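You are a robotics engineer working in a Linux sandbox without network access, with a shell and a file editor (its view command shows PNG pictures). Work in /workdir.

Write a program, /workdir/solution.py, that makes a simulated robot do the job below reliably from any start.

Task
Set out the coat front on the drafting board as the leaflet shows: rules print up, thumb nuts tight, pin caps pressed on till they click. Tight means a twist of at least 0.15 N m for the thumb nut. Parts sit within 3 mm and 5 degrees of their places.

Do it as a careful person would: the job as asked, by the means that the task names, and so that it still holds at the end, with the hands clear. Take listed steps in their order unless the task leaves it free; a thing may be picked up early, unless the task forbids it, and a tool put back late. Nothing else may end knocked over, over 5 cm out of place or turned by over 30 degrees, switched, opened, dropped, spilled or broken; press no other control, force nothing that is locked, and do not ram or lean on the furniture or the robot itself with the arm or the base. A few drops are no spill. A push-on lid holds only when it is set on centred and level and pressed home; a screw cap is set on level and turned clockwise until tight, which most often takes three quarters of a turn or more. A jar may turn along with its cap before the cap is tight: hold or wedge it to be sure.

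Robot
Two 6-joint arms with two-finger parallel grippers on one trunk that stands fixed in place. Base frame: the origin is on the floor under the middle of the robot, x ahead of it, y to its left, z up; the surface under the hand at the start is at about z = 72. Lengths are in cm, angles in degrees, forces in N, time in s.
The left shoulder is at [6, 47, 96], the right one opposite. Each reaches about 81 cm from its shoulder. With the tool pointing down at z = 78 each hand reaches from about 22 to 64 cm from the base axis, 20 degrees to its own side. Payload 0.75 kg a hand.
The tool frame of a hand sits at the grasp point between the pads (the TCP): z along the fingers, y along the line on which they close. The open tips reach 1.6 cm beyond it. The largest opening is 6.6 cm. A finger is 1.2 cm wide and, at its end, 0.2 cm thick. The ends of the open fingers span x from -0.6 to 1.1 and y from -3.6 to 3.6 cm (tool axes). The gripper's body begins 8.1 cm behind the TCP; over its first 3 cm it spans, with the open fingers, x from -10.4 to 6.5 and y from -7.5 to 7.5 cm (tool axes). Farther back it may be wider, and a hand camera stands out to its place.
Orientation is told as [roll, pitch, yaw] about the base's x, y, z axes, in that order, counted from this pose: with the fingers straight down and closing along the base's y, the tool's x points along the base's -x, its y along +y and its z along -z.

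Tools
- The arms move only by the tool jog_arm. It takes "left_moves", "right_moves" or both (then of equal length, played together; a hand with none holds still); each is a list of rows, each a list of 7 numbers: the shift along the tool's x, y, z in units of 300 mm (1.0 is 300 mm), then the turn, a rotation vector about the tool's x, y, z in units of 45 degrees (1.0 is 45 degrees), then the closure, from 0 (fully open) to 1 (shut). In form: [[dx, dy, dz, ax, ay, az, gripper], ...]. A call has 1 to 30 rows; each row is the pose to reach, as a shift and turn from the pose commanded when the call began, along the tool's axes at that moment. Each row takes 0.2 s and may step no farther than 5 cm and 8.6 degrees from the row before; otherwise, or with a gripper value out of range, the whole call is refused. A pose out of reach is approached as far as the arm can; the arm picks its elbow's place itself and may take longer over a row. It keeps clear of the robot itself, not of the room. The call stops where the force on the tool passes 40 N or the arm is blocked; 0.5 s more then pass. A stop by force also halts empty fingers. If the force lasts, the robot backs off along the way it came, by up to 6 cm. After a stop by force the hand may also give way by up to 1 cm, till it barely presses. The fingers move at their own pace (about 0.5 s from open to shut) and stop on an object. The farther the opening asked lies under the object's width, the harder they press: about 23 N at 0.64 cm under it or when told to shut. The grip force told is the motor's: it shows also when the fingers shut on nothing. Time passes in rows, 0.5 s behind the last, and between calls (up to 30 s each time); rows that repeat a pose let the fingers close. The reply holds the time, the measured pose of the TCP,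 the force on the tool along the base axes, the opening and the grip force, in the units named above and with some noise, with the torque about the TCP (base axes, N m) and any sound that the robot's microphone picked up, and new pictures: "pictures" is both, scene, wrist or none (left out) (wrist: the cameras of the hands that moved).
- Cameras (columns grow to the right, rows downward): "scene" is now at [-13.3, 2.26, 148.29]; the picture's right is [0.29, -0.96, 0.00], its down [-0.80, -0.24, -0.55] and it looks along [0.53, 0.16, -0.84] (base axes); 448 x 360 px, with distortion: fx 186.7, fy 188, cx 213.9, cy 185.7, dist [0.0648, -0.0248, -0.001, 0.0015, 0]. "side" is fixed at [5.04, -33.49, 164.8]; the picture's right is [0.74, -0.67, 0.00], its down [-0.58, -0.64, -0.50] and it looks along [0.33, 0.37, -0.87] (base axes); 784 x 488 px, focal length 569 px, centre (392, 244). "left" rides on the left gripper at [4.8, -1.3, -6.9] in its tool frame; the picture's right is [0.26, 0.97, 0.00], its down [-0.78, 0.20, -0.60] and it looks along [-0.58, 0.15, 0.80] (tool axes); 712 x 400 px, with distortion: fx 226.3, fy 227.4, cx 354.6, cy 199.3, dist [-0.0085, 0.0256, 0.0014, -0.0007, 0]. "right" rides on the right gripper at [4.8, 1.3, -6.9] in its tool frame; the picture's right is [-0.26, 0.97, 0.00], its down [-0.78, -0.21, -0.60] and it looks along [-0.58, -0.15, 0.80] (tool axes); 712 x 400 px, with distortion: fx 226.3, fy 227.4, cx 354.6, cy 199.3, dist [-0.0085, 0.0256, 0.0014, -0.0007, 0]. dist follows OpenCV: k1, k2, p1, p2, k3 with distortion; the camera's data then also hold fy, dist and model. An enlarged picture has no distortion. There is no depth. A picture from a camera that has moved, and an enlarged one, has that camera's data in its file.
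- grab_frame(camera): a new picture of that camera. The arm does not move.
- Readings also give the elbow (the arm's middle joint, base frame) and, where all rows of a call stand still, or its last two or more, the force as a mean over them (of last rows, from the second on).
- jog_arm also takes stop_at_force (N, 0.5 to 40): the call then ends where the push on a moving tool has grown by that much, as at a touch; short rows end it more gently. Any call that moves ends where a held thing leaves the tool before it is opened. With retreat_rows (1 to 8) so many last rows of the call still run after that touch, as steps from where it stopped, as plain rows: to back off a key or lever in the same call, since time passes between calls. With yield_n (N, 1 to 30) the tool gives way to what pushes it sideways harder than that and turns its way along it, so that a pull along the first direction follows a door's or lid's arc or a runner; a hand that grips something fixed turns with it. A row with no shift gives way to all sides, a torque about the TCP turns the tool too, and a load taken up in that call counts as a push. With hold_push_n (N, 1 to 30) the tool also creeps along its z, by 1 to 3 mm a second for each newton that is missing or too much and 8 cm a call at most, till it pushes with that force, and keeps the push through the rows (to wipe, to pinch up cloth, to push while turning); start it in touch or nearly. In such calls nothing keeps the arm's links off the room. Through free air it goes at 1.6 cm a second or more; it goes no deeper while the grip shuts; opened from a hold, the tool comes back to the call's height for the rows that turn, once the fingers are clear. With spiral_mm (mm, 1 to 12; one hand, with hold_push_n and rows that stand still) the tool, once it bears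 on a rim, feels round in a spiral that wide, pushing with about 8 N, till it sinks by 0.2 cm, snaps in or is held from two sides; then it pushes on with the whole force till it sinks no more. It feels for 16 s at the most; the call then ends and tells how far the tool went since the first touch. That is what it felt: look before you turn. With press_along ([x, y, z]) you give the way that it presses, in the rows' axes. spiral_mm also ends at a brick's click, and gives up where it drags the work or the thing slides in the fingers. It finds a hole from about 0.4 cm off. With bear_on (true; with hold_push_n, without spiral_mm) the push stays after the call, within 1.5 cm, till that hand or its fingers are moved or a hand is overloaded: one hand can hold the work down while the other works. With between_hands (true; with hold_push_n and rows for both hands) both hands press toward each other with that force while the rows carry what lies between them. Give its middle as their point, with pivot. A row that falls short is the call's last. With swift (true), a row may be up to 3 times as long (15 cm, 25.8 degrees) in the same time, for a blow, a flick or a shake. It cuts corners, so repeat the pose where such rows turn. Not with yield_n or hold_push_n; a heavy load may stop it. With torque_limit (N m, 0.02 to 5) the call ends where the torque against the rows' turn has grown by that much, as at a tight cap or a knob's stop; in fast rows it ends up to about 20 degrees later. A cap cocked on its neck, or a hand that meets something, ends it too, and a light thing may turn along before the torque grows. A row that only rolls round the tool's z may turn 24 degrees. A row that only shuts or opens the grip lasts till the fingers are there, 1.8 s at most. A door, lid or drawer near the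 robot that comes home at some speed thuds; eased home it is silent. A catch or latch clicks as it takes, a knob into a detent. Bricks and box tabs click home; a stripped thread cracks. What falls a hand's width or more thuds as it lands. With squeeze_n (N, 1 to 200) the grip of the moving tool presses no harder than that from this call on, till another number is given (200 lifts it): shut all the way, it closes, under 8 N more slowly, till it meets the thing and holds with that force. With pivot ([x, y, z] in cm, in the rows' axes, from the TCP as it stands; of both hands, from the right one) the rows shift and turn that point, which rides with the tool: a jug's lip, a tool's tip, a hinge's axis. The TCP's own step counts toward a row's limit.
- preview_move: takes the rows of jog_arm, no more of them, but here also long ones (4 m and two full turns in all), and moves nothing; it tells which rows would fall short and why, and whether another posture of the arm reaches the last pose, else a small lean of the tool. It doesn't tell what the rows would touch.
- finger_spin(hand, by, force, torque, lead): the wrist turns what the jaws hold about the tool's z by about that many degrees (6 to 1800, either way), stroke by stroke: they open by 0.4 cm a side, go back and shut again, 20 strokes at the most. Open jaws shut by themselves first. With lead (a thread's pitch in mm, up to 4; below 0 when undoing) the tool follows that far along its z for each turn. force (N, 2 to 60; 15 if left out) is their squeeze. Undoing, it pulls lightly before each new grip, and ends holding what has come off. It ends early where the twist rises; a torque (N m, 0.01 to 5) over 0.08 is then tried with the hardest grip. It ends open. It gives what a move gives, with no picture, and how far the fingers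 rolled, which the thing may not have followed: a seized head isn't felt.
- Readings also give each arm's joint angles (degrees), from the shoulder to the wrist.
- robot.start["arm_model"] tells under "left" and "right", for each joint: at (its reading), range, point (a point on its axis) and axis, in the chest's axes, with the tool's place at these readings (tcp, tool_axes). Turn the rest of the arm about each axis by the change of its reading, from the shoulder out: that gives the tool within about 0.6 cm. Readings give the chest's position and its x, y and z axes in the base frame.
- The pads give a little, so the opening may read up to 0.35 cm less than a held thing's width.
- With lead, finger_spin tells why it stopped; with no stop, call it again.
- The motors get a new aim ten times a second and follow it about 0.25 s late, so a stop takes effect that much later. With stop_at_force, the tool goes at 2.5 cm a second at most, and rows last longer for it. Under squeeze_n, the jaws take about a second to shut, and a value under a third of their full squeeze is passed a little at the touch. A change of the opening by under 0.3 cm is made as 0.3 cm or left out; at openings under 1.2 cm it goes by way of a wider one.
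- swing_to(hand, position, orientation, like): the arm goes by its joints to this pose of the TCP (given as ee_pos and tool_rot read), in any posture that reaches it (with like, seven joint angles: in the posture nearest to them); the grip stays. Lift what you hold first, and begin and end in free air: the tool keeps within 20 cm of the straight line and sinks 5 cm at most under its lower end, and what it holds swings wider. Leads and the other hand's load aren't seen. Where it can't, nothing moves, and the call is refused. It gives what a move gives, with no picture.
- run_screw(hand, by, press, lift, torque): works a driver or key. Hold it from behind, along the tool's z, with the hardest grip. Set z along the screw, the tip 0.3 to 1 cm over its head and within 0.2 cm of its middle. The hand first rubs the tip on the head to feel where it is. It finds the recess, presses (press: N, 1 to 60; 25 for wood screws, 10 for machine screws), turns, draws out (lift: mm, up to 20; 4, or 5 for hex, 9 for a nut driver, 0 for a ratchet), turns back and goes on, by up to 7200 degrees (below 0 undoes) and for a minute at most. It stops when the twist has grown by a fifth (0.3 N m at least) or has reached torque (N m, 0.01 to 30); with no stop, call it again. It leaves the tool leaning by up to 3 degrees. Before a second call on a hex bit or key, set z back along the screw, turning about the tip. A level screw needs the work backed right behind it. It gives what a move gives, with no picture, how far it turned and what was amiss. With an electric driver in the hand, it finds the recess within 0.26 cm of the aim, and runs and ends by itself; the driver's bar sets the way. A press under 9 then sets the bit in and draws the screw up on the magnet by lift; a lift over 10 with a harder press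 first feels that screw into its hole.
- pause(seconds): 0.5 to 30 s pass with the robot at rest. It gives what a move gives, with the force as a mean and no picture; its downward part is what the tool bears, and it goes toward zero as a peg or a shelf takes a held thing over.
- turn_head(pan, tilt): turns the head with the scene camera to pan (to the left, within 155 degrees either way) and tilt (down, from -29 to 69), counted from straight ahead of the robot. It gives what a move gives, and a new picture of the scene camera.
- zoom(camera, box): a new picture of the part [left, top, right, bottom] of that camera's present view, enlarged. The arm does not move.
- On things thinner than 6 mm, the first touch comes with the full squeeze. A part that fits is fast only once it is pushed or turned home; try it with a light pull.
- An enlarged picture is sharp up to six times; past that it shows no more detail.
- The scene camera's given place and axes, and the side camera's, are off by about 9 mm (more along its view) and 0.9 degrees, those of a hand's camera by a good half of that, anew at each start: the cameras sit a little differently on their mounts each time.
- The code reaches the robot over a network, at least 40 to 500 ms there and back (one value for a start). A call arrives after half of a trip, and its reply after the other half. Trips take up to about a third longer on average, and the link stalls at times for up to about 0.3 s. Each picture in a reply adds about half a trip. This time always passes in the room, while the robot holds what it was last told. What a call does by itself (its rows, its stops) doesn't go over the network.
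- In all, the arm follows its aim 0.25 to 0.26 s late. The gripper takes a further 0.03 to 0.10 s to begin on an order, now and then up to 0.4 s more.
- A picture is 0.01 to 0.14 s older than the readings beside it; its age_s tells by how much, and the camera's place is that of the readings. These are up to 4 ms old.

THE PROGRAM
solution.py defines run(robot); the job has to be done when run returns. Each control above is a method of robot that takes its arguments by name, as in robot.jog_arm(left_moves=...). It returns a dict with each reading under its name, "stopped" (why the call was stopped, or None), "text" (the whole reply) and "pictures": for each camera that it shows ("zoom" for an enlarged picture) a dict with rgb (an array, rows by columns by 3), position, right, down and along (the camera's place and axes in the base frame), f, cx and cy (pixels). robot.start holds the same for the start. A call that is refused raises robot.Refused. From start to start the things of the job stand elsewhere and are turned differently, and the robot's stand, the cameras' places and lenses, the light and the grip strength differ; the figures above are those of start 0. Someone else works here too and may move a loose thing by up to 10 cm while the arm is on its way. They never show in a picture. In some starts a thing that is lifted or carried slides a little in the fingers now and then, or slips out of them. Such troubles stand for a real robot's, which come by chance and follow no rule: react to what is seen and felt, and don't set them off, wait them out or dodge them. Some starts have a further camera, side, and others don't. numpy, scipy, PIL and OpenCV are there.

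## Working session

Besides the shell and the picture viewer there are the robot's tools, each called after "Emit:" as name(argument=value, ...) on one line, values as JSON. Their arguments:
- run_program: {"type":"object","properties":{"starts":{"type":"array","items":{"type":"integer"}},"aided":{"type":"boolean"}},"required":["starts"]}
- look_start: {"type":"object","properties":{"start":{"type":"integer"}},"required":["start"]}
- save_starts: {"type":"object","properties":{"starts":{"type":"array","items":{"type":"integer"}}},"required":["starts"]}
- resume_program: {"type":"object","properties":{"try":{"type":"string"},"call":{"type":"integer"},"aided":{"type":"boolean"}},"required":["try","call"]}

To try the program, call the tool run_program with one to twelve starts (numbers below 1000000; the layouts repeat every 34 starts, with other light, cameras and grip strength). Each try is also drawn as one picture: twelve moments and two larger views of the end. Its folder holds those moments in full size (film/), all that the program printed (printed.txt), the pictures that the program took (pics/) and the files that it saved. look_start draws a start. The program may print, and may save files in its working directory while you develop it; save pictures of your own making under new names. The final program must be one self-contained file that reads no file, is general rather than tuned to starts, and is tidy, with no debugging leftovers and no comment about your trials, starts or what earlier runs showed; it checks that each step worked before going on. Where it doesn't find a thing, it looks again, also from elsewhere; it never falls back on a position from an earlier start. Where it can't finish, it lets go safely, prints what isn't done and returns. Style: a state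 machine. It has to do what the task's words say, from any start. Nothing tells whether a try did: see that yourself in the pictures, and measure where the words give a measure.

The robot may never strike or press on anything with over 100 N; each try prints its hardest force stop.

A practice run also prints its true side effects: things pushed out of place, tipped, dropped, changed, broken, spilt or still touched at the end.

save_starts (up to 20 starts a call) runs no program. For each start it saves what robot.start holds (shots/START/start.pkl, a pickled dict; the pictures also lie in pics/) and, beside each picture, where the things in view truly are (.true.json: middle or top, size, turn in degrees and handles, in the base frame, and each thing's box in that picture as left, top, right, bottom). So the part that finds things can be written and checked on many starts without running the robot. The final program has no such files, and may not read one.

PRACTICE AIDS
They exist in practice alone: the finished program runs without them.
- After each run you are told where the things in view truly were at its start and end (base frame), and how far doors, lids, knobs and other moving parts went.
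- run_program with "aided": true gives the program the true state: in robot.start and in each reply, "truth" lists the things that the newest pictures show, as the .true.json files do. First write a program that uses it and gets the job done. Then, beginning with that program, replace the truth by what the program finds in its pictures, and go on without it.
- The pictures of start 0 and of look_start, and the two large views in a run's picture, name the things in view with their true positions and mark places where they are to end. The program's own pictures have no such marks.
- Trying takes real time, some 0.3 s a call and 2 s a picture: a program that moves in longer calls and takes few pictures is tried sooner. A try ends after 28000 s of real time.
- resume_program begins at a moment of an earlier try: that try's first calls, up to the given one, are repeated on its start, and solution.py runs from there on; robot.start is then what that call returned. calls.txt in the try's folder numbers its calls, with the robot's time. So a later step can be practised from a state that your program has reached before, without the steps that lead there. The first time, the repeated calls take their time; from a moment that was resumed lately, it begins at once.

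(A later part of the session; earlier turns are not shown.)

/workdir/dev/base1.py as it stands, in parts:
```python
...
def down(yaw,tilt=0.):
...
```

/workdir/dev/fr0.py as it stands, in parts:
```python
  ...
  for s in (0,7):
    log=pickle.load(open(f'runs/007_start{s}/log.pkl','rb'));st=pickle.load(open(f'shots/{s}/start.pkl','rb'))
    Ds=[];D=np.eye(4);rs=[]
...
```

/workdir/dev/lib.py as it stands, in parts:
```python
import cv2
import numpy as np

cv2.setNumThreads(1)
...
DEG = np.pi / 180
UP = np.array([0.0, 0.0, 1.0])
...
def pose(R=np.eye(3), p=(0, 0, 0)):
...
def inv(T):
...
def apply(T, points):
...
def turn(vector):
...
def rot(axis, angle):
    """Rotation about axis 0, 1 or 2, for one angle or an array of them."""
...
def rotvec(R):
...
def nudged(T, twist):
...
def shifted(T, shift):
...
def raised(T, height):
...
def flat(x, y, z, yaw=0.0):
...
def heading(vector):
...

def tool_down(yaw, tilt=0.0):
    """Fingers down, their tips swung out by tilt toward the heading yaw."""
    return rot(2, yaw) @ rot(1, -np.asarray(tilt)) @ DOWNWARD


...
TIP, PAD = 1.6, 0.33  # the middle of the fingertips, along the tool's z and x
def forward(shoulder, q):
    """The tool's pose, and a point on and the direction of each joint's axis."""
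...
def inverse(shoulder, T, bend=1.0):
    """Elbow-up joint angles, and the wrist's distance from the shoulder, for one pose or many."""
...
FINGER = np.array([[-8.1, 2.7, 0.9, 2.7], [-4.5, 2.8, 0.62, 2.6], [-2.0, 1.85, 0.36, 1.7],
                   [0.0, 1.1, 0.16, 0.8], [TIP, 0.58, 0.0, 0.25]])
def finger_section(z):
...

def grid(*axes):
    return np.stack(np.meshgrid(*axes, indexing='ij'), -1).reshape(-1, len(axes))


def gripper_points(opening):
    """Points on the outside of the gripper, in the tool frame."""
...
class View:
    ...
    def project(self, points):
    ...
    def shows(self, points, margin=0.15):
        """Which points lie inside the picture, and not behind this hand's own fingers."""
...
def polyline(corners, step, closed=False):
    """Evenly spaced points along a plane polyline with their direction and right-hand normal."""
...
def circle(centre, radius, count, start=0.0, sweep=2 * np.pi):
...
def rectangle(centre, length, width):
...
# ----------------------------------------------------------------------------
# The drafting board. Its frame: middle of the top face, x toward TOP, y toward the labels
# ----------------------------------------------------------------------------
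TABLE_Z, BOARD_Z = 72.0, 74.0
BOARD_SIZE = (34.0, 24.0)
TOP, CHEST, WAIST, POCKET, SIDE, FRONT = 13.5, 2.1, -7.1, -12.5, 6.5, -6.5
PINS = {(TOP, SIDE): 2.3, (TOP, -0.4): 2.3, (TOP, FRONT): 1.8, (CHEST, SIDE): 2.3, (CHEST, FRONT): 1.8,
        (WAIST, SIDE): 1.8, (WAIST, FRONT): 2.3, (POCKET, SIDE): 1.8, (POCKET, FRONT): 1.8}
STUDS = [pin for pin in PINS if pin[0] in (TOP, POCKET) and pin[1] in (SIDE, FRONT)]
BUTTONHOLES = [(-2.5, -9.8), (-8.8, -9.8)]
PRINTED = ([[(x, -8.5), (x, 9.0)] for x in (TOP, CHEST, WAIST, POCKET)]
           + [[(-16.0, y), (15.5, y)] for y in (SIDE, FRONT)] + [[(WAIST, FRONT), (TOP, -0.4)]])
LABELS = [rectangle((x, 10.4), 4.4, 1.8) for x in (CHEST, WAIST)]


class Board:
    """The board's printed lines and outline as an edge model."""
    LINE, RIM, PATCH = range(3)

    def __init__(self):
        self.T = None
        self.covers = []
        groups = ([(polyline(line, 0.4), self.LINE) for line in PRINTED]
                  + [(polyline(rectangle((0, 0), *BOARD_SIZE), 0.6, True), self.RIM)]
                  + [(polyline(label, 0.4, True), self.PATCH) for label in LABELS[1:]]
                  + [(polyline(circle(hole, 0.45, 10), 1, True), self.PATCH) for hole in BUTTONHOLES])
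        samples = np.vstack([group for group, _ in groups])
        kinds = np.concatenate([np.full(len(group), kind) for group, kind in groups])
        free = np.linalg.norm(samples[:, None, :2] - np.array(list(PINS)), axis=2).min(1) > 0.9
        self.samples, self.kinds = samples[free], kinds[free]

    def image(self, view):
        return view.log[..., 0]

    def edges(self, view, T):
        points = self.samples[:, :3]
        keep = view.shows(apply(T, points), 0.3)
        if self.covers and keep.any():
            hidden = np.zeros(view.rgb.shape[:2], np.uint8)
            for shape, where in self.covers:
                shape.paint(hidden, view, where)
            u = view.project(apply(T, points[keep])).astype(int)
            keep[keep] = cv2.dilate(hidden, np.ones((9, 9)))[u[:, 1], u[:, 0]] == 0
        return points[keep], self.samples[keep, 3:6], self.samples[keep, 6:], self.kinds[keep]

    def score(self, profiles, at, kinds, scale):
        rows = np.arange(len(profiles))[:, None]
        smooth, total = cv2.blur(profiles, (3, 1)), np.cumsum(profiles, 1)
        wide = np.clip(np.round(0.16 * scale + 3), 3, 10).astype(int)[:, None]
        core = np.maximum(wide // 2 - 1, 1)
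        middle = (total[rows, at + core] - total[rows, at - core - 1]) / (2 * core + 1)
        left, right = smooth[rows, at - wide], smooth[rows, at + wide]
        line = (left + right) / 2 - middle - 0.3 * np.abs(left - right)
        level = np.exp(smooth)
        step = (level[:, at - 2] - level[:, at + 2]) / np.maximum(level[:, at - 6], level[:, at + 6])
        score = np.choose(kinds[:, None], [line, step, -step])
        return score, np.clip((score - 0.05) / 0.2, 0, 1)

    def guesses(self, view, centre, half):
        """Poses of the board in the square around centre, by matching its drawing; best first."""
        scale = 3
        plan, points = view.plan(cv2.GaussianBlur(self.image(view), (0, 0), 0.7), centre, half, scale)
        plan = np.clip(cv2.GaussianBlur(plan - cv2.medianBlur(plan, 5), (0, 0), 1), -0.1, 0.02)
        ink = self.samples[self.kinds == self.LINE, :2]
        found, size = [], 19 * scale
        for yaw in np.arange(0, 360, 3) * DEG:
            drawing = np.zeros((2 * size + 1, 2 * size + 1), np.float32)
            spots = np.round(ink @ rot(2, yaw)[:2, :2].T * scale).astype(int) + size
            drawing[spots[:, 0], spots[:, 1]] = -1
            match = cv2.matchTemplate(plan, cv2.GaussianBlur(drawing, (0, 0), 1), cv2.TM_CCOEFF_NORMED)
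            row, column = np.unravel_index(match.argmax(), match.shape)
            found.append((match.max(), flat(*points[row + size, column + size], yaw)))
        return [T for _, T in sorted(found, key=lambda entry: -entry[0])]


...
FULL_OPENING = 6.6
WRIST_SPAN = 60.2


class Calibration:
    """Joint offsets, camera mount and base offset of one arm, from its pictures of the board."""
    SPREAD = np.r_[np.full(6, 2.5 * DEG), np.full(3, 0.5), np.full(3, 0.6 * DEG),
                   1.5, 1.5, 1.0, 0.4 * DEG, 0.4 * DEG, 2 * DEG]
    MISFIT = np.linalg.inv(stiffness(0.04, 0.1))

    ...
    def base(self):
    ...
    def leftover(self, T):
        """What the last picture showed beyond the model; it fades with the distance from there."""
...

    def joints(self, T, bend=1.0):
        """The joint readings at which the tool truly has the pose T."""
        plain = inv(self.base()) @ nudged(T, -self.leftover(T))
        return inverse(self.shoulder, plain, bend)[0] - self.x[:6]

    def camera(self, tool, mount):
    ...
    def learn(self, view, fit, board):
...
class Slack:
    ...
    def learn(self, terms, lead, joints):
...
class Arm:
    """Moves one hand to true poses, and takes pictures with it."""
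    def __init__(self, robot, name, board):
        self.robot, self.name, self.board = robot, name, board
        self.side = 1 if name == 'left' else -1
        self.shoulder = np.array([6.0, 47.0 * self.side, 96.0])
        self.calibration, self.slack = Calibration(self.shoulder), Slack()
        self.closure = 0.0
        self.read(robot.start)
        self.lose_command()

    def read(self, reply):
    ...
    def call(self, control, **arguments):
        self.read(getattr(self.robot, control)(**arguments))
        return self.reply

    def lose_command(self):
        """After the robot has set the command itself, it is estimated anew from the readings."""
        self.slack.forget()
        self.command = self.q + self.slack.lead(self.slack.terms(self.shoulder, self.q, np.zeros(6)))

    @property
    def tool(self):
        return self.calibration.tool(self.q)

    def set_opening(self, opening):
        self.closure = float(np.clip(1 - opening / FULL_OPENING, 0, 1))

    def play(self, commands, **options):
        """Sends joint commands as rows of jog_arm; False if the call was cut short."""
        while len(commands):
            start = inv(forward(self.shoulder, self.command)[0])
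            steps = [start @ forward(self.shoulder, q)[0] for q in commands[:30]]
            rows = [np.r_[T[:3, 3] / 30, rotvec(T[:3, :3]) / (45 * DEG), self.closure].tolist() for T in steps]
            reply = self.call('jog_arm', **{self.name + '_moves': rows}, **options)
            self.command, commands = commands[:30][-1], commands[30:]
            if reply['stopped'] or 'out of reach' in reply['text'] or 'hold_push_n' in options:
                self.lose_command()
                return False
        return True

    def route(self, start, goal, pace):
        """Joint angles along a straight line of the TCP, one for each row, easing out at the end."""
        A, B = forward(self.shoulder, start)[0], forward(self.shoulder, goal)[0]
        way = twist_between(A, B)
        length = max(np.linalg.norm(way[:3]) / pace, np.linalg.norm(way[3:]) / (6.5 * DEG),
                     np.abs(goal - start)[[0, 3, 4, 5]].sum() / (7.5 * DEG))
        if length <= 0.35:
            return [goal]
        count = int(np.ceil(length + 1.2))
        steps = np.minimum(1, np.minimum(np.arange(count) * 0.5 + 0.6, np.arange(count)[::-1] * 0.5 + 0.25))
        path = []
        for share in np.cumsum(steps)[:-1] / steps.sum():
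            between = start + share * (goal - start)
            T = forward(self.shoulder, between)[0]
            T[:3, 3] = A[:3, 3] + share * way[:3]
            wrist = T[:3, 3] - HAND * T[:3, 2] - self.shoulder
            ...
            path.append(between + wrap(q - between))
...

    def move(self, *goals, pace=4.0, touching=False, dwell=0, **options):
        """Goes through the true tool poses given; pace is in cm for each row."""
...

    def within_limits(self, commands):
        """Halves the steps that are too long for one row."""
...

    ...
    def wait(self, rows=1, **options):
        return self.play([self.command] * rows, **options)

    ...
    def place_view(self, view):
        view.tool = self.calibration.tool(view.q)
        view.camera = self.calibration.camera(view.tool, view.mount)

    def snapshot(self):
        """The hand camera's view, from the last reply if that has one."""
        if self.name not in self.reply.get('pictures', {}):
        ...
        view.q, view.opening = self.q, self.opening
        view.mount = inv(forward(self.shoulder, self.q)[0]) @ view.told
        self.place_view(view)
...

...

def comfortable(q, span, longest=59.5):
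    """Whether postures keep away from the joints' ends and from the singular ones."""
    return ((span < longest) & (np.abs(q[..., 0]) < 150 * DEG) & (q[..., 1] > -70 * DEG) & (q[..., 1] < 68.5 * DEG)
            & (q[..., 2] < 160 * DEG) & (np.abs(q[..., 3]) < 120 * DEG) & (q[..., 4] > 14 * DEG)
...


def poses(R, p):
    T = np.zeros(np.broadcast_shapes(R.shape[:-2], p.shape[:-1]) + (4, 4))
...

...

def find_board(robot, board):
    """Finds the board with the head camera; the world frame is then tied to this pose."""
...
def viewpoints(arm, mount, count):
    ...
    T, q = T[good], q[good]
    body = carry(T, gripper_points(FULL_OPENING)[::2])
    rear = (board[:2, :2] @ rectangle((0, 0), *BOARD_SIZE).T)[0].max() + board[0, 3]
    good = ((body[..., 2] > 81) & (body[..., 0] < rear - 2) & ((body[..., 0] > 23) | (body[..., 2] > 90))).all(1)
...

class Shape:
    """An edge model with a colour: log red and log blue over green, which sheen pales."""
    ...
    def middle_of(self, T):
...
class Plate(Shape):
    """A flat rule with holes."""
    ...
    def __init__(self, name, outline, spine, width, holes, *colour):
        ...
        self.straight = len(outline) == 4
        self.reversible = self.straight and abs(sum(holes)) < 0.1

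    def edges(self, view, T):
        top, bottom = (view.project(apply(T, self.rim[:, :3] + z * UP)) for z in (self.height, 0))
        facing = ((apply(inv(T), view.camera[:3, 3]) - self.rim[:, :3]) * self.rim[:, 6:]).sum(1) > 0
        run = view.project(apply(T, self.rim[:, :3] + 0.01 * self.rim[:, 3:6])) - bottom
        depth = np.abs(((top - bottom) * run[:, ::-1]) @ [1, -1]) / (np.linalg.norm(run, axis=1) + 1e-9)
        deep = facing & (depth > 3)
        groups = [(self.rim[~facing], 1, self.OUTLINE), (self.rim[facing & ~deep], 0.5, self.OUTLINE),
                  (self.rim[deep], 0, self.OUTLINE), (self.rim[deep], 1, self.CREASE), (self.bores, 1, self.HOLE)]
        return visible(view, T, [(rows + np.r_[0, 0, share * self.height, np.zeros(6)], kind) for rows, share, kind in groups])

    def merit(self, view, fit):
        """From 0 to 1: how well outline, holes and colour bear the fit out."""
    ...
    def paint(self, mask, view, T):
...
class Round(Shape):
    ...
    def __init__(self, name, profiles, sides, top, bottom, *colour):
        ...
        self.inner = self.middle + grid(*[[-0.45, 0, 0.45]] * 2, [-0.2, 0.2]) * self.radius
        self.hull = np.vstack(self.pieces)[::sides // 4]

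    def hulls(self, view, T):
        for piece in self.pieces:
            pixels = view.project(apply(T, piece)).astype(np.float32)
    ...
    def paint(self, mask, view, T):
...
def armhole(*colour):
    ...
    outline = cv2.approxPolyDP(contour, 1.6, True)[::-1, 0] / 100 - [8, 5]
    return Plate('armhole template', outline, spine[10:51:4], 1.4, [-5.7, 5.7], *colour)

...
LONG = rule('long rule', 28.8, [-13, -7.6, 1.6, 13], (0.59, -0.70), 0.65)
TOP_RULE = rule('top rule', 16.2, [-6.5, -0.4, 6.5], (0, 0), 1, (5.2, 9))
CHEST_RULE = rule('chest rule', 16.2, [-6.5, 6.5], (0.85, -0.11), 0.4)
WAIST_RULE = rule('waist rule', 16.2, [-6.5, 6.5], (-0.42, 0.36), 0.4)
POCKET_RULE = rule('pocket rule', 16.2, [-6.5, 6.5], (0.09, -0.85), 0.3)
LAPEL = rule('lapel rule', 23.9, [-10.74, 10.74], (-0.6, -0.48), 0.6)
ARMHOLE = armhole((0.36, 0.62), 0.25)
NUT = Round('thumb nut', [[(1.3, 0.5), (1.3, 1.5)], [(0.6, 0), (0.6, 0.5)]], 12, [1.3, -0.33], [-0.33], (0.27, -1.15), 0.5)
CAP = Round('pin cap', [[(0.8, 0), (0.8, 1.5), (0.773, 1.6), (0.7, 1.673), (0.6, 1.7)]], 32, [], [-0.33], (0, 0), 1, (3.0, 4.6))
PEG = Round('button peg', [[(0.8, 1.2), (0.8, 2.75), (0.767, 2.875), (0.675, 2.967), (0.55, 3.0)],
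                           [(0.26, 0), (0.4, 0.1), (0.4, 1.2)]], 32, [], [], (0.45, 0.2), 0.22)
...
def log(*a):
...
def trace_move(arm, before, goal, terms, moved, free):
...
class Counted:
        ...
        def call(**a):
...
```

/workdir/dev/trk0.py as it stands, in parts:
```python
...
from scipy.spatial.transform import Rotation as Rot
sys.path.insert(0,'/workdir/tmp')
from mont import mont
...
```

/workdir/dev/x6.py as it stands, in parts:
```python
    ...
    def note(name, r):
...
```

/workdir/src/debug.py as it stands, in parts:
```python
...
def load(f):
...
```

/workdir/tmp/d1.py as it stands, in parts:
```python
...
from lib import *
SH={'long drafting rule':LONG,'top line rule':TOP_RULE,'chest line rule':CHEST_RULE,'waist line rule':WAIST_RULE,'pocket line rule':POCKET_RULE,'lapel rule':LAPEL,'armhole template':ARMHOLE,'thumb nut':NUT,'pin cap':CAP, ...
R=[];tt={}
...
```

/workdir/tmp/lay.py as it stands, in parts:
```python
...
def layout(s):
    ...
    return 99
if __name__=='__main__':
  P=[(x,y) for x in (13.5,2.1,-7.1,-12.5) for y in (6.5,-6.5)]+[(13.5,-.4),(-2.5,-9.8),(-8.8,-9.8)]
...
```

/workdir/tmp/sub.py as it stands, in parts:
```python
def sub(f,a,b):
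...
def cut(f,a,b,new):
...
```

```bash
cd /workdir && grep -h -i -m3 -B1 -A1 "snap" runs/02*/text.txt | cut -c1-400 | head -12; grep -h "stopped\|left the tool" runs/0*/text.txt | cut -c1-260 | sort | uniq -c | sort -rn | head -12; cat tmp/sub.py; sed -n 1,60p dev/x8.py; python3 - <<'E'
import pickle
s=pickle.load(open('/workdir/shots/0/start.pkl','rb'))
for j in s['arm_model']['left']['joints'] if 'joints' in s['arm_model']['left'] else [s['arm_model']['left']]: print(j)
E
```

```text
      3 stopped: the arm has no room for the strokes
      2 stopped in row 4 (right hand): the held thing left the tool; the commanded pose is now the measured one
      1 stopped in row 7 (right hand): the force on the tool passed its limit at 40 N (the readings are from after the stop); the commanded pose is now the measured one
      1 stopped in row 7 (left hand): the force on the tool passed its limit at 44 N (the readings are from after the stop); the commanded pose is now the measured one
      1 stopped in row 7 (left hand): the force on the tool passed its limit at 40 N (the readings are from after the stop); the commanded pose is now the measured one
def sub(f,a,b):
    t=open(f).read(); assert t.count(a)==1,(f,a,t.count(a)); open(f,'w').write(t.replace(a,b))
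def cut(f,a,b,new):
    t=open(f).read(); i=t.index(a); j=t.index(b,i+1) if b else len(t); open(f,'w').write(t[:i]+new+t[j:])
def run(robot):
    robot = Counted(robot)
    S = prepare(robot); L, R, board, things = S['L'], S['R'], S['board'], S['things']
    for a, sh, n, k, G, top in ((L, LONG, 'long drafting rule', 1, flat(.5, FRONT, 0), 2.3), (L, LONG, 'long drafting rule', 0, flat(.5, SIDE, 0), 2.3),
                           (R, POCKET_RULE, 'pocket line rule', 0, flat(POCKET, 0, .5, -np.pi / 2), 1.3), (R, WAIST_RULE, 'waist line rule', 0, flat(WAIST, 0, .5, -np.pi / 2), 1.8)):
        if sh is POCKET_RULE: L.move(parked(L)); R.read(robot.pause(seconds=.5))
        P = find(things, n, k) @ flat(0, 0, -.3); G = board.T @ G
        H = pick(a, sh, P, best_hold(a, P, G, range(-4, 5), (0, 180), range(-30, 35, 5), -.15), 2.0)
        put_rule2(a, sh, G, H, top); log(truth_of(a, n, G[:3, 3]))
    checkpoint(robot, S, 'rules')
    P = flat(*find(things, 'thumb nut', 0)[:2, 3], 72.8, 40 * DEG)
    H = pick(a, NUT, P, hold_at(0, .6, 0, 0), 2.6)
    G = flat(*apply(board.T, [POCKET, SIDE, 1.0]), 150 * DEG)
    G, H = lower(a, NUT, G, H, .8, 0, True)
    log(truth_of(a, 'thumb nut', G[:3, 3]))
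    checkpoint(robot, S, 'nut on')
    z = (a.tool @ inv(H))[2, 3] - G[2, 3]
    for stroke in range(14):
        for k in range(1, 7):
            ok = a.move(G @ flat(0, 0, z - (.3 if stroke == 0 else 0), -30 * DEG * k) @ H, touching=True)
            log('turn', stroke, 30 * k, tw(twist_between(G @ flat(0, 0, 0, -30 * DEG * k), a.tool @ inv(H))), a.force, a.reply['right_ft_torque'], a.opening, 'lead5 %.2f' % ((a.command - a.q)[5] / DEG), a.reply['stopped'], a.reply.get('heard'))
        z = (a.tool @ inv(H))[2, 3] - G[2, 3]
        a.move(G @ flat(0, 0, z, -178 * DEG) @ H, touching=True)
        a.set_opening(3.8); a.wait(3); log('open', a.tool[:3, 3], truth_of(a, 'thumb nut', G[:3, 3]))
        a.move(G @ flat(0, 0, z, -90 * DEG) @ H, G @ flat(0, 0, z) @ H); a.settle(G @ flat(0, 0, z) @ H, .12, 1, 3)
        a.set_opening(0); a.wait(3)
    a.set_opening(3.8); a.wait(3)
    a.move(raised(a.tool, 6), pictures='wrist'); refit(a, NUT, G, 'nut', zoom=True)
    checkpoint(robot, S, 'nut')
{'at': [56.05, 37.79, 0.0, 40.99, 0.02, 102.66, 55.66], 'range': [[-175.0, 175.0], [-104.0, 70.0], [0.0, 0.0], [2.0, 178.0], [-175.0, 175.0], [-105.0, 126.0], [-175.0, 175.0]], 'point': [[6.0, 47.0, -4.8], [6.0, 47.0, 0.0], [6.0, 47.0, 0.0], [18.89, 27.85, 20.06], [29.85, 11.57, 23.95], [35.33, 3.43, 25.89], [35.18, 3.65, 15.42]], 'axis': [[0.0, 0.0, -1.0], [0.8296, 0.5584, 0.0], [0.0, 0.0, 0.0], [0.8296, 0.5584, 0.0], [-0.5478, 0.8137, -0.1945], [0.8296, 0.5584, -0.0003], [0.0143, -0.0207, 0.9997]], 'slides': [False, False, False, False, False, False, False], 'tcp': [35.05, 3.85, 5.93], 'tool_axes': [[-0.9999, 0.0061, 0.0136], [0.0063, 0.9998, 0.0206], [-0.0135, 0.0207, -0.9997]]}
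```

```bash
cd /workdir && grep -h -i "snap\|heard\|sound" runs/0*/text.txt runs/0*/out.txt | cut -c1-260 | head -8; tail -32 runs/025_start0/text.txt | cut -c1-250
```

```text
heard: snap
cap -3.0 t 392.2 tcp [36.41  4.54 76.88] F [ -6.3 -10.9  22.4] Tq [-0.4, 0.31, 0.03] open 1.46 grip 23.1 None [ 0.2   0.3  -1.12] {'heard': 'snap', 'stops so far': '1, the hardest at 40 N'} ([35.2, 5.0, 75.9], 128.0, 3)
right_opening: 0.0
right_grasp_force: 18.1
right_joint angles: [-4.7, -24.9, 0.0, 124.0, -3.2, 79.2, -3.0]
right_elbow: [-1.2, -46.4, 125.68]
left joints allow a turn about the tool's z of: [160.0, -180.0]
chest position: [0.0, 0.01, 95.99]
chest axes: [[1.0, 0.0, 0.0], [0.0, 1.0, 0.0], [0.0, 0.0, 1.0]]
head pan, tilt: [10.0, 52.0]
stops so far: 2, the hardest at 44 N
#641 jog_arm {'left_moves': (11, [1.194, 0.3981, -0.2477, 0.1729, -0.4323, -1.1026, 1.0])}
time: 1174.6
left_ee_pos: [28.88, 50.49, 100.35]
left_tool_rot: [-1.9, -0.2, 3.0]
left_contact_force: [0.0, -1.6, -4.6]
left_ft_torque: [0.12, -0.11, 0.13]
left_opening: 0.0
left_grasp_force: 0.0
left_joint angles: [-10.3, -23.1, 0.0, 123.9, 1.9, 79.3, -7.7]
left_elbow: [-0.19, 45.9, 125.91]
right_ee_pos: [28.81, -49.94, 101.01]
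right_tool_rot: [-3.2, -1.6, -1.2]
right_contact_force: [0.1, 1.5, 0.9]
right_ft_torque: [-0.04, 0.05, -0.06]
right_opening: 0.0
right_grasp_force: 18.3
right_joint angles: [-4.7, -24.9, 0.0, 124.0, -3.1, 79.2, -3.0]
right_elbow: [-1.2, -46.4, 125.68]
left joints allow a turn about the tool's z of: [160.0, -180.0]
chest position: [0.0, 0.01, 95.99]
chest axes: [[1.0, 0.0, 0.0], [0.0, 1.0, 0.0], [0.0, 0.0, 1.0]]
head pan, tilt: [10.0, 52.0]
stops so far: 2, the hardest at 44 N
```

```bash
cd /workdir && cp -r src tmp/src_bak1 && python3 - <<'E'
import sys; sys.path.insert(0,'tmp')
from sub import *
f='src/10_geometry.py'
sub(f,'import cv2\nimport numpy as np\n','from collections import Counter, namedtuple\nfrom enum import Enum\n\nimport cv2\nimport numpy as np\n')
sub(f,'''def tool_down(yaw, tilt=0.0):''','''def spun(T, like):
    """The pose T turned about its own z until it is nearest to the pose like."""
    M = T[:3, :3].T @ like[:3, :3]
    return T @ flat(0, 0, 0, np.arctan2(M[1, 0] - M[0, 1], M[0, 0] + M[1, 1]))


def poses(R, p):
    T = np.zeros(np.broadcast_shapes(R.shape[:-2], p.shape[:-1]) + (4, 4))
    T[..., :3, :3], T[..., :3, 3], T[..., 3, 3] = R, p, 1
    return T


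def carry(T, points):
    """The points under each of many poses."""
    return points @ np.swapaxes(T[..., :3, :3], -1, -2) + T[..., None, :3, 3]


def grid(*axes):
    return np.stack(np.meshgrid(*axes, indexing='ij'), -1).reshape(-1, len(axes))


def tool_down(yaw, tilt=0.0):''')
cut(f,'''def grid(*axes):
    return np.stack(np.meshgrid(*axes, indexing='ij'), -1).reshape(-1, len(axes))


def gripper_points''',None,'''def finger_points(opening, play=0.0):
    """Points on the fingers, in the tool frame, as they open by play from the given opening."""
    sections = []
    for z in (TIP, 1.0, 0.3, -0.5, -1.4, -2.4, -3.4, -4.5):
        half, inner, outer = finger_section(z)
        faces = opening / 2 + np.array([inner, outer + play / 2])
        sections.append(grid(PAD + half * np.linspace(-1, 1, 3 if z > 0 else 4), np.r_[faces, -faces], [z]))
    return np.vstack(sections)


# Points on the gripper's body, its camera, its cable bracket and the wrist.
BODY = np.vstack([grid([-3.3, 3.3], np.linspace(-7.5, 7.5, 7), [-8.1]), grid([5.0, 6.6], [-2.5, 0, 2.5], [-6.8, -8.4]),
                  grid([-10.8, -8], [-2.3, 0, 2.3], [-10, -14]), grid([-3.5, 3.5], [-3.5, 3.5], [-12, -22])])
''')
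f='src/30_board.py'
cut(f,'class Board:','    def guesses','''class Board:
    """The board's printed lines, its outline and the rules laid on it, as an edge model."""
    LINE, RIM, PATCH, RULE = range(4)

    def __init__(self, things):
        self.T, self.things = None, things
        groups = ([(polyline(line, 0.4), self.LINE) for line in PRINTED]
                  + [(polyline(rectangle((0, 0), *BOARD_SIZE), 0.6, True), self.RIM)]
                  + [(polyline(rectangle(*LABEL), 0.4, True), self.PATCH)]
                  + [(polyline(circle(hole, 0.45, 10), 1, True), self.PATCH) for hole in BUTTONHOLES])
        samples = np.vstack([group for group, _ in groups])
        kinds = np.concatenate([np.full(len(group), kind) for group, kind in groups])
        free = np.linalg.norm(samples[:, None, :2] - np.array(list(PINS)), axis=2).min(1) > 0.9
        self.samples, self.kinds = samples[free], kinds[free]

    def corners(self):
        return apply(self.T, np.c_[rectangle((0, 0), *BOARD_SIZE), np.zeros(4)])

    def under(self, point, margin=0.0):
        return (np.abs(apply(inv(self.T), point)[:2]) < np.array(BOARD_SIZE) / 2 + margin).all()

    def image(self, view):
        return view.log

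    def edges(self, view, T):
        hidden, groups = np.zeros(view.rgb.shape[:2], np.uint8), []

        def add(rows, kinds):
            u = view.project(apply(T, rows[:, :3])).astype(int)
            keep = cv2.dilate(hidden, np.ones((9, 9)))[u[:, 1], u[:, 0]] == 0
            groups.append((rows[keep], kinds[keep]))

        for k in np.argsort([-thing.T[2, 3] for thing in self.things]):
            thing = self.things[k]
            local = inv(self.T) @ thing.T
            if thing.place and isinstance(thing.shape, Plate):
                points, along, outward, kinds = thing.shape.edges(view, T @ local)
                rows = np.c_[apply(local, points), along @ local[:3, :3].T, outward @ local[:3, :3].T]
                rows = rows[kinds == Plate.OUTLINE][::2]
                add(rows, np.full(len(rows), self.RULE + k))
            if self.under(thing.middle, thing.shape.radius + 3):
                thing.shape.paint(hidden, view, T @ local)
        seen = view.shows(apply(T, self.samples[:, :3]), 0.3)
        add(self.samples[seen], self.kinds[seen])
        rows, kinds = (np.concatenate(column) for column in zip(*groups))
        return rows[:, :3], rows[:, 3:6], rows[:, 6:], kinds

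    def score(self, profiles, at, kinds, scale):
        rows, red = np.arange(len(profiles))[:, None], profiles[..., 0]
        smooth, total = cv2.blur(red, (3, 1)), np.cumsum(red, 1)
        wide = np.clip(np.round(0.16 * scale + 3), 3, 10).astype(int)[:, None]
        core = np.maximum(wide // 2 - 1, 1)
        middle = (total[rows, at + core] - total[rows, at - core - 1]) / (2 * core + 1)
        left, right = smooth[rows, at - wide], smooth[rows, at + wide]
        line = (left + right) / 2 - middle - 0.3 * np.abs(left - right)
        level = np.exp(smooth)
        step = (level[:, at - 2] - level[:, at + 2]) / np.maximum(level[:, at - 6], level[:, at + 6])
        score = np.choose(kinds[:, None], [line, step, -step], mode='clip')
        strength = np.clip((score - 0.05) / 0.2, 0, 1)
        for kind in np.unique(kinds[kinds >= self.RULE]):
            own, shape = kinds == kind, self.things[kind - self.RULE].shape
            score[own], strength[own] = shape.score(profiles[own], at, np.full(own.sum(), shape.OUTLINE), scale[own])
        return score, strength

''')
sub(f,'LABELS = [rectangle((x, 10.4), 4.4, 1.8) for x in (CHEST, WAIST)]','LABEL = ((WAIST, 10.4), 4.4, 1.8)')
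sub(f,'cv2.GaussianBlur(self.image(view), (0, 0), 0.7)','cv2.GaussianBlur(view.log[..., 0], (0, 0), 0.7)')

f='src/40_arm.py'
sub(f,'''WRIST_SPAN = 60.2
''','''WRIST_SPAN = 60.2
JOINT_RANGE = np.array([[-174, -103, 18, -174, -104, -174], [174, 69.8, 177, 174, 125, 174]]) * DEG
JOINT_STIFFNESS = np.array([34000, 34000, 34000, 6000, 6000, 6000])  # N cm for each radian


class Mishap(Exception):
    """Something went wrong on the way: the hand met an obstacle or lost what it held."""
''')
sub(f,'''    def joints(self, T, bend=1.0):
        """The joint readings at which the tool truly has the pose T."""
        plain = inv(self.base()) @ nudged(T, -self.leftover(T))
        return inverse(self.shoulder, plain, bend)[0] - self.x[:6]
''','''    def postures(self, T):
        """Joint readings and wrist spans for many tool poses."""
        q, span = inverse(self.shoulder, inv(self.base()) @ T)
        return q - self.x[:6], span

    def joints(self, T):
        """The joint readings at which the tool truly has the pose T, or comes nearest to it."""
        return np.clip(self.postures(nudged(T, -self.leftover(T)))[0], *JOINT_RANGE)
''')
sub(f,'''        self.closure = 0.0
        self.read''','''        self.closure, self.clicked = 0.0, False
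        self.load = self.hold = self.mount = None
        self.read''')
sub(f,'''        self.read(getattr(self.robot, control)(**arguments))
        return self.reply
''','''        self.read(getattr(self.robot, control)(**arguments))
        self.clicked |= any(word in str(self.reply.get('heard')) for word in ('snap', 'click'))
        return self.reply
''')
cut(f,'''    def set_opening''','''    def route''','''    @property
    def held(self):
        """The pose of the part in the hand."""
        return self.tool @ inv(self.hold)

    def set_opening(self, opening):
        self.closure = float(np.clip(1 - opening / FULL_OPENING, 0, 1))

    def grip(self, opening):
        self.set_opening(opening)
        self.wait(2)

    def play(self, commands, **options):
        """Sends joint commands as rows of jog_arm."""
        commands = self.within_limits([np.clip(q, *JOINT_RANGE) for q in commands])
        while commands:
            start = inv(forward(self.shoulder, self.command)[0])
            steps = [start @ forward(self.shoulder, q)[0] for q in commands[:30]]
            rows = [np.r_[T[:3, 3] / 30, rotvec(T[:3, :3]) / (45 * DEG), self.closure].tolist() for T in steps]
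            reply = self.call('jog_arm', **{self.name + '_moves': rows}, **(options if len(commands) <= 30 else {}))
            self.command, commands = commands[:30][-1], commands[30:]
            if reply['stopped'] or 'out of reach' in reply['text']:
                self.lose_command()
                raise Mishap(reply['stopped'] or 'a pose was out of reach')
        if self.load and self.opening < self.load.shape.width - 1.0:
            raise Mishap('the part has left the hand')

''')
cut(f,'''    def move(self''','''    def within_limits''','''    def move(self, *goals, pace=4.0, **options):
        """Goes through the true tool poses given; pace is in cm for each row."""
        path = [self.q]
        for goal in goals:
            path += self.route(path[-1], self.calibration.joints(goal), pace)
        self.follow(path[1:], **options)

    def follow(self, path, touching=False, dwell=0, **options):
        """Goes through joint angles, one set for each row; in free air it learns the slack from the outcome."""
        lead, commands, before = self.command - self.q, [], self.q
        for previous, q in zip([before] + path, path):
            moving = np.abs(q - previous) > 0.025 * DEG
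            terms = self.slack.terms(self.shoulder, q, np.sign(q - previous))
            lead = np.where(moving, self.slack.lead(terms), lead)
            commands.append(q + lead)
        self.play(commands + commands[-1:] * dwell, **options)
        if not touching:
            self.slack.learn(terms, self.command - self.q, moving)
        trace_move(self, before, path[-1], terms, moving, not touching)  #D

    def push_down(self, point, newtons):
        """Strains the joints so that a point of the tool bears so much harder straight down."""
        _, points, axes = forward(self.shoulder, self.q + self.calibration.x[:6])
        strain = np.einsum('ij,ij->i', axes, np.cross(point - points, -UP)) * newtons / JOINT_STIFFNESS
        self.play([self.command + share * strain for share in (0.5, 1, 1)])

''')
sub(f,'''        return self.play([self.command] * rows, **options)''','''        self.play([self.command] * rows, **options)''')
sub(f,'''        view.camera = self.calibration.camera(view.tool, view.mount)
''','''        view.camera = self.calibration.camera(view.tool, view.mount)
        if self.load:
            self.load.T = view.tool @ inv(self.hold)
''')
sub(f,'''        view.mount = inv(forward''','''        view.mount = self.mount = inv(forward''')
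f='src/45_setup.py'
cut(f,'def poses(R, p):','def find_board','')
sub(f,'carry(T, gripper_points(FULL_OPENING)[::2])','carry(T, np.vstack([finger_points(FULL_OPENING)[::3], BODY]))')
sub(f,"(board[:2, :2] @ rectangle((0, 0), *BOARD_SIZE).T)[0].max() + board[0, 3]","arm.board.corners()[:, 0].max()")

f='src/50_parts.py'
sub(f,'''        self.reversible = self.straight and abs(sum(holes)) < 0.1
''','''        self.reversible = self.straight and abs(sum(holes)) < 0.1
        self.holds, self.hold_costs = self.grasps()

    def grasps(self):
        """Tool poses, in the part's frame, that pinch it edge to edge, and what speaks against each."""
        at, flip, tilt = grid(np.arange(len(self.spine)), [0, 180], np.arange(-50, 51, 5)).T
        yaw = heading(np.gradient(self.spine, axis=0).T)[at] + flip * DEG
        R = tool_down(yaw, tilt * DEG)
        tips = np.c_[self.spine[at], FINGER[-1, 1] * np.abs(np.sin(tilt * DEG)) - 0.05]
        unseen = ((tips[:, None] - self.hull) * rot(2, yaw)[:, None, :, 0]).sum(2).max(1) - 5.5
        offset = np.linalg.norm(tips[:, :2] - self.middle[:2], axis=1)
        return poses(R, tips - R @ [PAD, 0, TIP])[:, None], (offset / 6) ** 2 + np.maximum(unseen, 0) / 8
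''')
sub(f,'''        self.hull = np.vstack(self.pieces)[::sides // 4]
''','''        self.hull = np.vstack(self.pieces)[::sides // 4]
        R = tool_down(SPINS, np.arange(-180, 180, 5)[:, None] * DEG)
        self.holds, self.hold_costs = poses(R, self.middle - R @ [PAD, 0, TIP - 0.35]), np.zeros(len(R))
''')
sub(f,'''class Shape:''','''SPINS = np.arange(0, -360, -10) * DEG  # clockwise, as a nut is screwed on


class Shape:''')
E
cat > src/60_scene.py <<'E'


# ----------------------------------------------------------------------------
# The scene: where the parts are, where they belong, and what stands in the way
# ----------------------------------------------------------------------------

class Thing:
    """A part that has been seen; place is set once it sits where it belongs."""

    def __init__(self, shape, T, quality=1.0):
        self.shape, self.T, self.quality, self.place = shape, T, quality, None

    @property
    def middle(self):
        return self.shape.middle_of(self.T)

    def covers(self, point, margin):
        return np.linalg.norm(apply(self.T, self.shape.surface[::3])[:, :2] - point[:2], axis=1).min() < margin


class Place:
    """Where a part belongs, and how far above that it first meets its pins or its hole."""

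    def __init__(self, board, shape, x, y, z, yaw=0.0):
        self.shape, self.T, self.failures, self.thing = shape, board.T @ flat(x, y, z, yaw), 0, None
        holes = apply(flat(x, y, z, yaw), shape.holes)[:, :2]
        tips = [height for pin, height in PINS.items() if np.linalg.norm(holes - pin, axis=1).min() < 0.1]
        self.entry, self.last_entry = max(tips, default=0) - z, min(tips, default=0) - z
        self.poses = [self.T] + [self.T @ flat(0, 0, 0, np.pi)] * (isinstance(shape, Plate) and shape.reversible)


def leaflet(board):
    """The places of all parts in the leaflet's order; within a step, the one farthest away comes first."""
    lapel = np.array([[WAIST, FRONT], [TOP, -0.4]])
    steps = [[(LONG, 0.5, y, 0) for y in (SIDE, FRONT)],
             [(CHEST_RULE, CHEST, 0, 0.5, np.pi / 2), (TOP_RULE, TOP, 0, 0.5, np.pi / 2)],
             [(POCKET_RULE, POCKET, 0, 0.5, np.pi / 2), (WAIST_RULE, WAIST, 0, 0.5, np.pi / 2)],
             [(LAPEL, *lapel.mean(0), 1.0, heading(lapel[1] - lapel[0]))],
             [(ARMHOLE, (CHEST + TOP) / 2, SIDE, 1.0)],
             [(NUT, *pin, PINS[pin] - 0.8) for pin in STUDS],
             [(CAP, *pin, PINS[pin] - 0.8) for pin in PINS if pin not in STUDS],
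             [(PEG, *hole, -PEG.base) for hole in BUTTONHOLES]]
    return [place for step in steps for place in sorted((Place(board, *entry) for entry in step), key=lambda p: -p.T[0, 3])]


def at_rest(shape, T):
    """A fitted pose with a slight lean, which is mere noise, taken out."""
    axis = T[:3, 2]
    if abs(axis[2]) < np.cos((4 if isinstance(shape, Plate) else 12) * DEG):
        return T
    R = turn(np.cross(axis, np.sign(axis[2]) * UP)) @ T[:3, :3]
    return pose(R, shape.middle_of(T) - R @ shape.middle)


class Terrain:
    """How high things stand, on a grid: exactly, and widened by a narrow and a wide margin."""
    CELL, CORNER, SIZE = 0.2, np.array([0.0, -75.0]), (450, 800)

    def __init__(self, board, without=None):
        self.exact = np.full(self.SIZE, TABLE_Z, np.float32)
        corners = board.corners()
        cv2.fillPoly(self.exact, [self.cells(corners)[:, ::-1].copy()], BOARD_Z)
        clouds = [apply(thing.T, thing.shape.surface) for thing in board.things if thing is not without]
        clouds += [apply(board.T, grid([-0.2, 0, 0.2], [-0.2, 0, 0.2], [height]) + (*pin, 0)) for pin, height in PINS.items()]
        for cloud in clouds:
            np.maximum.at(self.exact, tuple(self.cells(cloud).T), cloud[:, 2])
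        x, y = (self.CORNER[k] + np.indices(self.SIZE)[k] * self.CELL for k in (0, 1))
        self.exact[x < 20] = 83.0  # the robot's own stand
        behind = (x - corners[:, 0].max() - 7.5) * (np.abs(y - board.T[1, 3]) < 24)
        self.exact = np.maximum(self.exact, TABLE_Z + np.minimum(2 * behind, 36), dtype=np.float32)  # the leaflet
        self.narrow, self.wide = self.widened(0.4), self.widened(1.4)
        self.roomy = np.maximum(self.wide, BOARD_Z)
        known = np.zeros(self.SIZE, np.uint8)
        cv2.fillConvexPoly(known, cv2.convexHull(self.cells(np.vstack(clouds + [corners]))[:, ::-1].copy()), 1)
        beyond = cv2.distanceTransform(1 - known, cv2.DIST_L2, 3) * self.CELL
        self.unknown = np.maximum(self.roomy, TABLE_Z + np.minimum(1.5 * (beyond - 4), 12))

    def cells(self, points):
        return np.clip(np.rint((points[..., :2] - self.CORNER) / self.CELL).astype(np.int32), 0, np.int32(self.SIZE) - 1)

    def widened(self, margin):
        size = 2 * round(margin / self.CELL) + 1
        return cv2.dilate(self.exact, cv2.getStructuringElement(cv2.MORPH_ELLIPSE, (size, size)))

    def heights(self, layer, points):
        cells = self.cells(points)
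        return layer[cells[..., 0], cells[..., 1]]

    def gap(self, layer, points):
        """How far each set of points keeps above a layer."""
        return (points[..., 2] - self.heights(layer, points)).min(-1)
E
cat > src/70_plan.py <<'E'


# ----------------------------------------------------------------------------
# Planning: which arm takes a part how, and where it puts it down on the way
# ----------------------------------------------------------------------------

PLAY = 1.3  # how much wider than a part the fingers open around it
Move = namedtuple('Move', 'arm source hold target final sweep')


def effort(arm, terrain, T, fingers, floor=-np.inf, shoulder_limit=69.0):
    """How awkward each of many tool poses is; inf where the arm can't take it or would touch something."""
    q, span = arm.calibration.postures(T)
    cost = ((np.arccos(np.clip(-T[:, 2, 2], -1, 1)) / (28 * DEG)) ** 2 + np.exp(np.minimum(span - 59.3, 9) / 0.8)
            + np.exp((q[:, 1] / DEG - shoulder_limit + 1.5) / 1.5) + (q[:, 3] / (70 * DEG)) ** 2
            + (q[:, 5] / (160 * DEG)) ** 6 + np.exp((20 - q[:, 4] / DEG) / 5) + np.exp((q[:, 4] / DEG - 116) / 4))
    cost[~comfortable(q, span, 60.1, shoulder_limit)] = np.inf
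    floor, open_to_it = np.broadcast_to(floor, len(T)), np.flatnonzero(np.isfinite(cost))
    for rows in np.array_split(open_to_it, len(open_to_it) // 3000 + 1):
        tips, body = carry(T[rows], fingers), carry(T[rows], BODY)
        room = terrain.gap(terrain.roomy, body)
        free = (terrain.gap(terrain.narrow, tips) > -0.15) & (tips[..., 2].min(1) > floor[rows] - 0.15) & (room > 0.3)
        cost[rows] += (np.where(free, 0, np.inf) + 1.2 * np.clip(-terrain.gap(terrain.wide, tips), 0, 0.8)
                       + np.clip(2.5 - room, 0, 2) + 0.4 * np.clip(-terrain.gap(terrain.unknown, body), 0, 5))
    return cost


def hold_efforts(arm, terrain, shape, stations):
    """The effort of each hold of a part at each of its stations, by station, hold and spin."""
    upward = np.einsum('ni,csij->ncsj', stations[:, 2, :3], shape.holds[..., :3, :3])
    n, c, s = np.nonzero((upward[..., 2] < -0.5) & (np.abs(upward[..., 1]) < (0.5 if isinstance(shape, Plate) else 0.12)))
    floor = carry(stations, shape.hull)[..., 2].min(1)
    cost = np.full(upward.shape[:3], np.inf)
    cost[n, c, s] = effort(arm, terrain, stations[n] @ shape.holds[c, s], finger_points(shape.width - 0.1, PLAY), floor[n])
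    return cost


def strokes(cost):
    """For a nut on its stud, by hold and spin: the effort and the length of the best stroke that begins there."""
    worst = np.maximum.accumulate([np.roll(cost, -k, -1) for k in range(19)])[3:]
    sweeps = np.arange(3, 19) * 10 * DEG
    total = worst + 1.5 / sweeps[:, None, None]
    return total.min(0), sweeps[total.argmin(0)]


def resting_spots(board, terrain, shape):
    """Poses on the board, between the arms, where a part can be put down; and what speaks against each."""
    if isinstance(shape, Plate):
        turns, count = rot(2, np.arange(0, 180 if shape.straight else 360, 15) * DEG), 160
    else:
        turns, count = np.array([np.eye(3)] + [rot(2, yaw) @ rot(1, np.pi / 2) for yaw in np.arange(12) * 30 * DEG]), 30
    centres = apply(board.T, grid(np.arange(-15, 15.1, 1.5), np.arange(-10, 10.1, 1.25), [0]))
    centres = centres[np.argsort(np.hypot(centres[:, 0] - 6, np.abs(centres[:, 1]) + 47))]
    keep_off = terrain.widened(0.8)
    for hole in terrain.cells(apply(board.T, np.c_[BUTTONHOLES, [0, 0]])):
        cv2.circle(keep_off, hole[::-1].tolist(), 4, BOARD_Z + 3, -1)
    directions, spots, costs = circle((0, 0), 1, 8), [], []
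    for R in turns:
        outline = (shape.surface[::7] - shape.middle) @ R.T
        footprints = centres[:, None] + outline
        level = terrain.heights(keep_off, footprints).max(1)
        bears = terrain.heights(terrain.exact, footprints) > level[:, None] - 0.05
        extents = outline[:, :2] @ directions.T
        stable = (np.where(bears[..., None], extents, 0).max(1) > 0.6 * extents.max(0)).all(1)
        stable &= (level > BOARD_Z - 0.1) & (level < BOARD_Z + 1.1) if isinstance(shape, Plate) else bears.all(1) & (level == BOARD_Z)
        lying = R[2, 2] < 0.5
        for k in np.flatnonzero(stable)[:count // len(turns) if isinstance(shape, Plate) else count // (1 + 2 * lying)]:
            T = pose(R, centres[k] - R @ shape.middle)
            spots.append(raised(T, level[k] - apply(T, shape.hull)[:, 2].min()))
            costs.append(3.0 + 2.0 * lying)
    return np.reshape(spots, (-1, 4, 4)), np.array(costs)


def plan(arms, board, thing, place, misses):
    """The first move on the cheapest way of a part to its place, or None; misses are grasps that have failed."""
    shape, terrain = thing.shape, Terrain(board, without=thing)
    source = thing.T
    if isinstance(shape, Round) and abs(source[2, 2]) < 0.97:
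        source = spun(source, pose(rot(2, heading(source[:2, 2])) @ rot(1, np.arccos(source[2, 2]))))
    stations, first_spot = np.array([source] + place.poses), 1 + len(place.poses)
    cost = np.array([hold_efforts(arm, terrain, shape, stations) for arm in arms])
    sweeps = np.zeros(cost[:, 1].shape)
    if shape is NUT:
        cost[:, 1], sweeps = zip(*map(strokes, cost[:, 1]))
    for miss in misses:
        cost[:, 0] += 1.5 * np.exp(-(((source @ shape.holds - miss) * [3, 3, 3, 0.4]) ** 2).sum((-1, -2)))
    to_go = np.r_[np.inf, np.zeros(len(place.poses))]
    best = cost.min(-1) + shape.hold_costs / 2
    if (best[:, :1] + best[:, 1:]).min() > 4:
        spots, spot_costs = resting_spots(board, terrain, shape)
        stations, to_go = np.concatenate([stations, spots]), np.r_[to_go, np.full(len(spots), np.inf)]
        cost = np.concatenate([cost, [hold_efforts(arm, terrain, shape, spots) for arm in arms]], 1)
        best = cost.min(-1) + shape.hold_costs / 2
        for _ in range(2):
            onward = (best + to_go[:, None]).min(1, keepdims=True)
            to_go[first_spot:] = spot_costs + (best[:, first_spot:] + onward).min((0, 2))
    total = best[:, :1] + best + to_go[:, None]
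    if not np.isfinite(total.min()):
        return None
    a, n, c = np.unravel_index(total.argmin(), total.shape)
    take, put = cost[a, 0, c].argmin(), cost[a, n, c].argmin()
    plan.note = (total.min(), best[a, 0, c], best[a, n, c], to_go[n])  #D
    return Move(arms[a], source @ flat(0, 0, 0, SPINS[take]), shape.holds[c, 0],
                stations[n] @ flat(0, 0, 0, SPINS[put]), n < first_spot, sweeps[a][c, put])


def easiest(arms, terrain, candidates, fingers, favourite=None, **limits):
    """The arm and tool pose of least effort; candidates gives each arm's poses and what speaks against them."""
    options = []
    for arm in arms:
        T, cost = candidates(arm)
        cost = cost + effort(arm, terrain, T, fingers, **limits) + 0.7 * (arm is not favourite)
        options.append((cost.min(), arm, T[cost.argmin()]))
    cost, arm, T = min(options, key=lambda option: option[0])
    return (arm, T) if np.isfinite(cost) else (None, None)
E
python3 - <<'E'
import sys; sys.path.insert(0,'/workdir/tmp')
from sub import *
f='/workdir/src/45_setup.py'
sub(f,'def comfortable(q, span, longest=59.5):','def comfortable(q, span, longest, shoulder_limit=68.5):')
sub(f,'(q[..., 1] < 68.5 * DEG)','(q[..., 1] < shoulder_limit * DEG)')
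E
python3 build.py
cat > tmp/pl1.py <<'E'
import sys,glob,os
os.environ['OFFLINE']='1'
sys.path[:0]=['dev','tmp']
from lib import *
from lay import layout
SH={'long drafting rule':LONG,'top line rule':TOP_RULE,'chest line rule':CHEST_RULE,'waist line rule':WAIST_RULE,'pocket line rule':POCKET_RULE,'lapel rule':LAPEL,'armhole template':ARMHOLE,'thumb nut':NUT,'pin cap':CAP,'button peg':PEG}
class Rb: pass
def world(s):
    rb=Rb(); rb.start=pickle.load(open(f'shots/{s}/start.pkl','rb'))
    things=[]; board=Board(things); L=layout(s)
    for t in L:
        c=np.array(t['centre']); yaw=t['yaw']*DEG
        if t['name']=='drafting board': board.T=flat(*c[:2],74,yaw); continue
        sh=SH[t['name']]
        R=rot(2,yaw)@rot(1,t.get('tilt',0)*DEG)
        mid=(sh.hull.max(0)+sh.hull.min(0))/2*[1,1,0]+[0,0,sh.height/2]
        T=pose(R,c-R@mid)
        if isinstance(sh,Plate): T[2,3]=73.6
        else: T[2,3]+=max(0,72-apply(T,sh.hull)[:,2].min())
        things.append(Thing(sh,at_rest(sh,T)))
        if sh is CAP:
            for d in ((0,-5),(0,-10),(0,-15),(-4.5,-10)): things.append(Thing(sh,shifted(T,[*d,0])))
    return board,[Arm(rb,n,board) for n in ('left','right')]
def tilt(T): return np.arccos(-T[2,2])/DEG*np.sign(-T[2,0]+1e-9)
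if __name__=='__main__':
  for s in (map(int,sys.argv[1:]) if sys.argv[1:] else range(34)):
    board,arms=world(s); out=[]; t0=time.time()
    for place in leaflet(board):
        th=min((t for t in board.things if t.shape is place.shape and not t.place),key=lambda t:np.linalg.norm(t.middle-place.T[:3,3]))
        txt=place.shape.name.replace('thumb ','').replace('pin ','').replace('button ','')[:3]+':'
        for hop in range(5):
            m=plan(arms,board,th,place,[])
            if m is None: txt+='NONE'; break
            if hop==0: txt+='%.0f'%plan.note[0]
            txt+='%s%d'%(m.arm.name[0].upper(),round(tilt(m.target@m.hold)))+('/%d'%round(m.sweep/DEG) if m.final and m.sweep else '')
            th.T=m.target
            if m.final: break
        th.T=place.T; th.place=place; out.append(txt)
    print(s,' '.join(out),'%.0fs'%(time.time()-t0),flush=True)
E
python3 tmp/pl1.py 0 4
```

```text
1377 lines
0 lon:1L-5 lon:2L-5 top:1L-5 che:4R0L0 wai:2R20 poc:0R0 lap:1L-5 arm:4R5L0 nut:4R0L0/180 nut:2R15/80 nut:4R0L0/180 nut:1R0/180 cap:2L20 cap:3R25 cap:3R0L0 cap:4R-30 cap:1R5 peg:3R-5L10 peg:6R-5L20 6s
4 lon:NONE lon:2L0 top:2L-5 che:5R5L5 wai:6R15L15 poc:5R25 lap:2L5 arm:4R5L10 nut:6R5L20/90 nut:11R40/30 nut:5R5L15/180 nut:3R20/70 cap:NONE cap:8R5L35 cap:5R10L15 cap:5R10L15 cap:4R30 peg:7L40 peg:NONE 10s
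```

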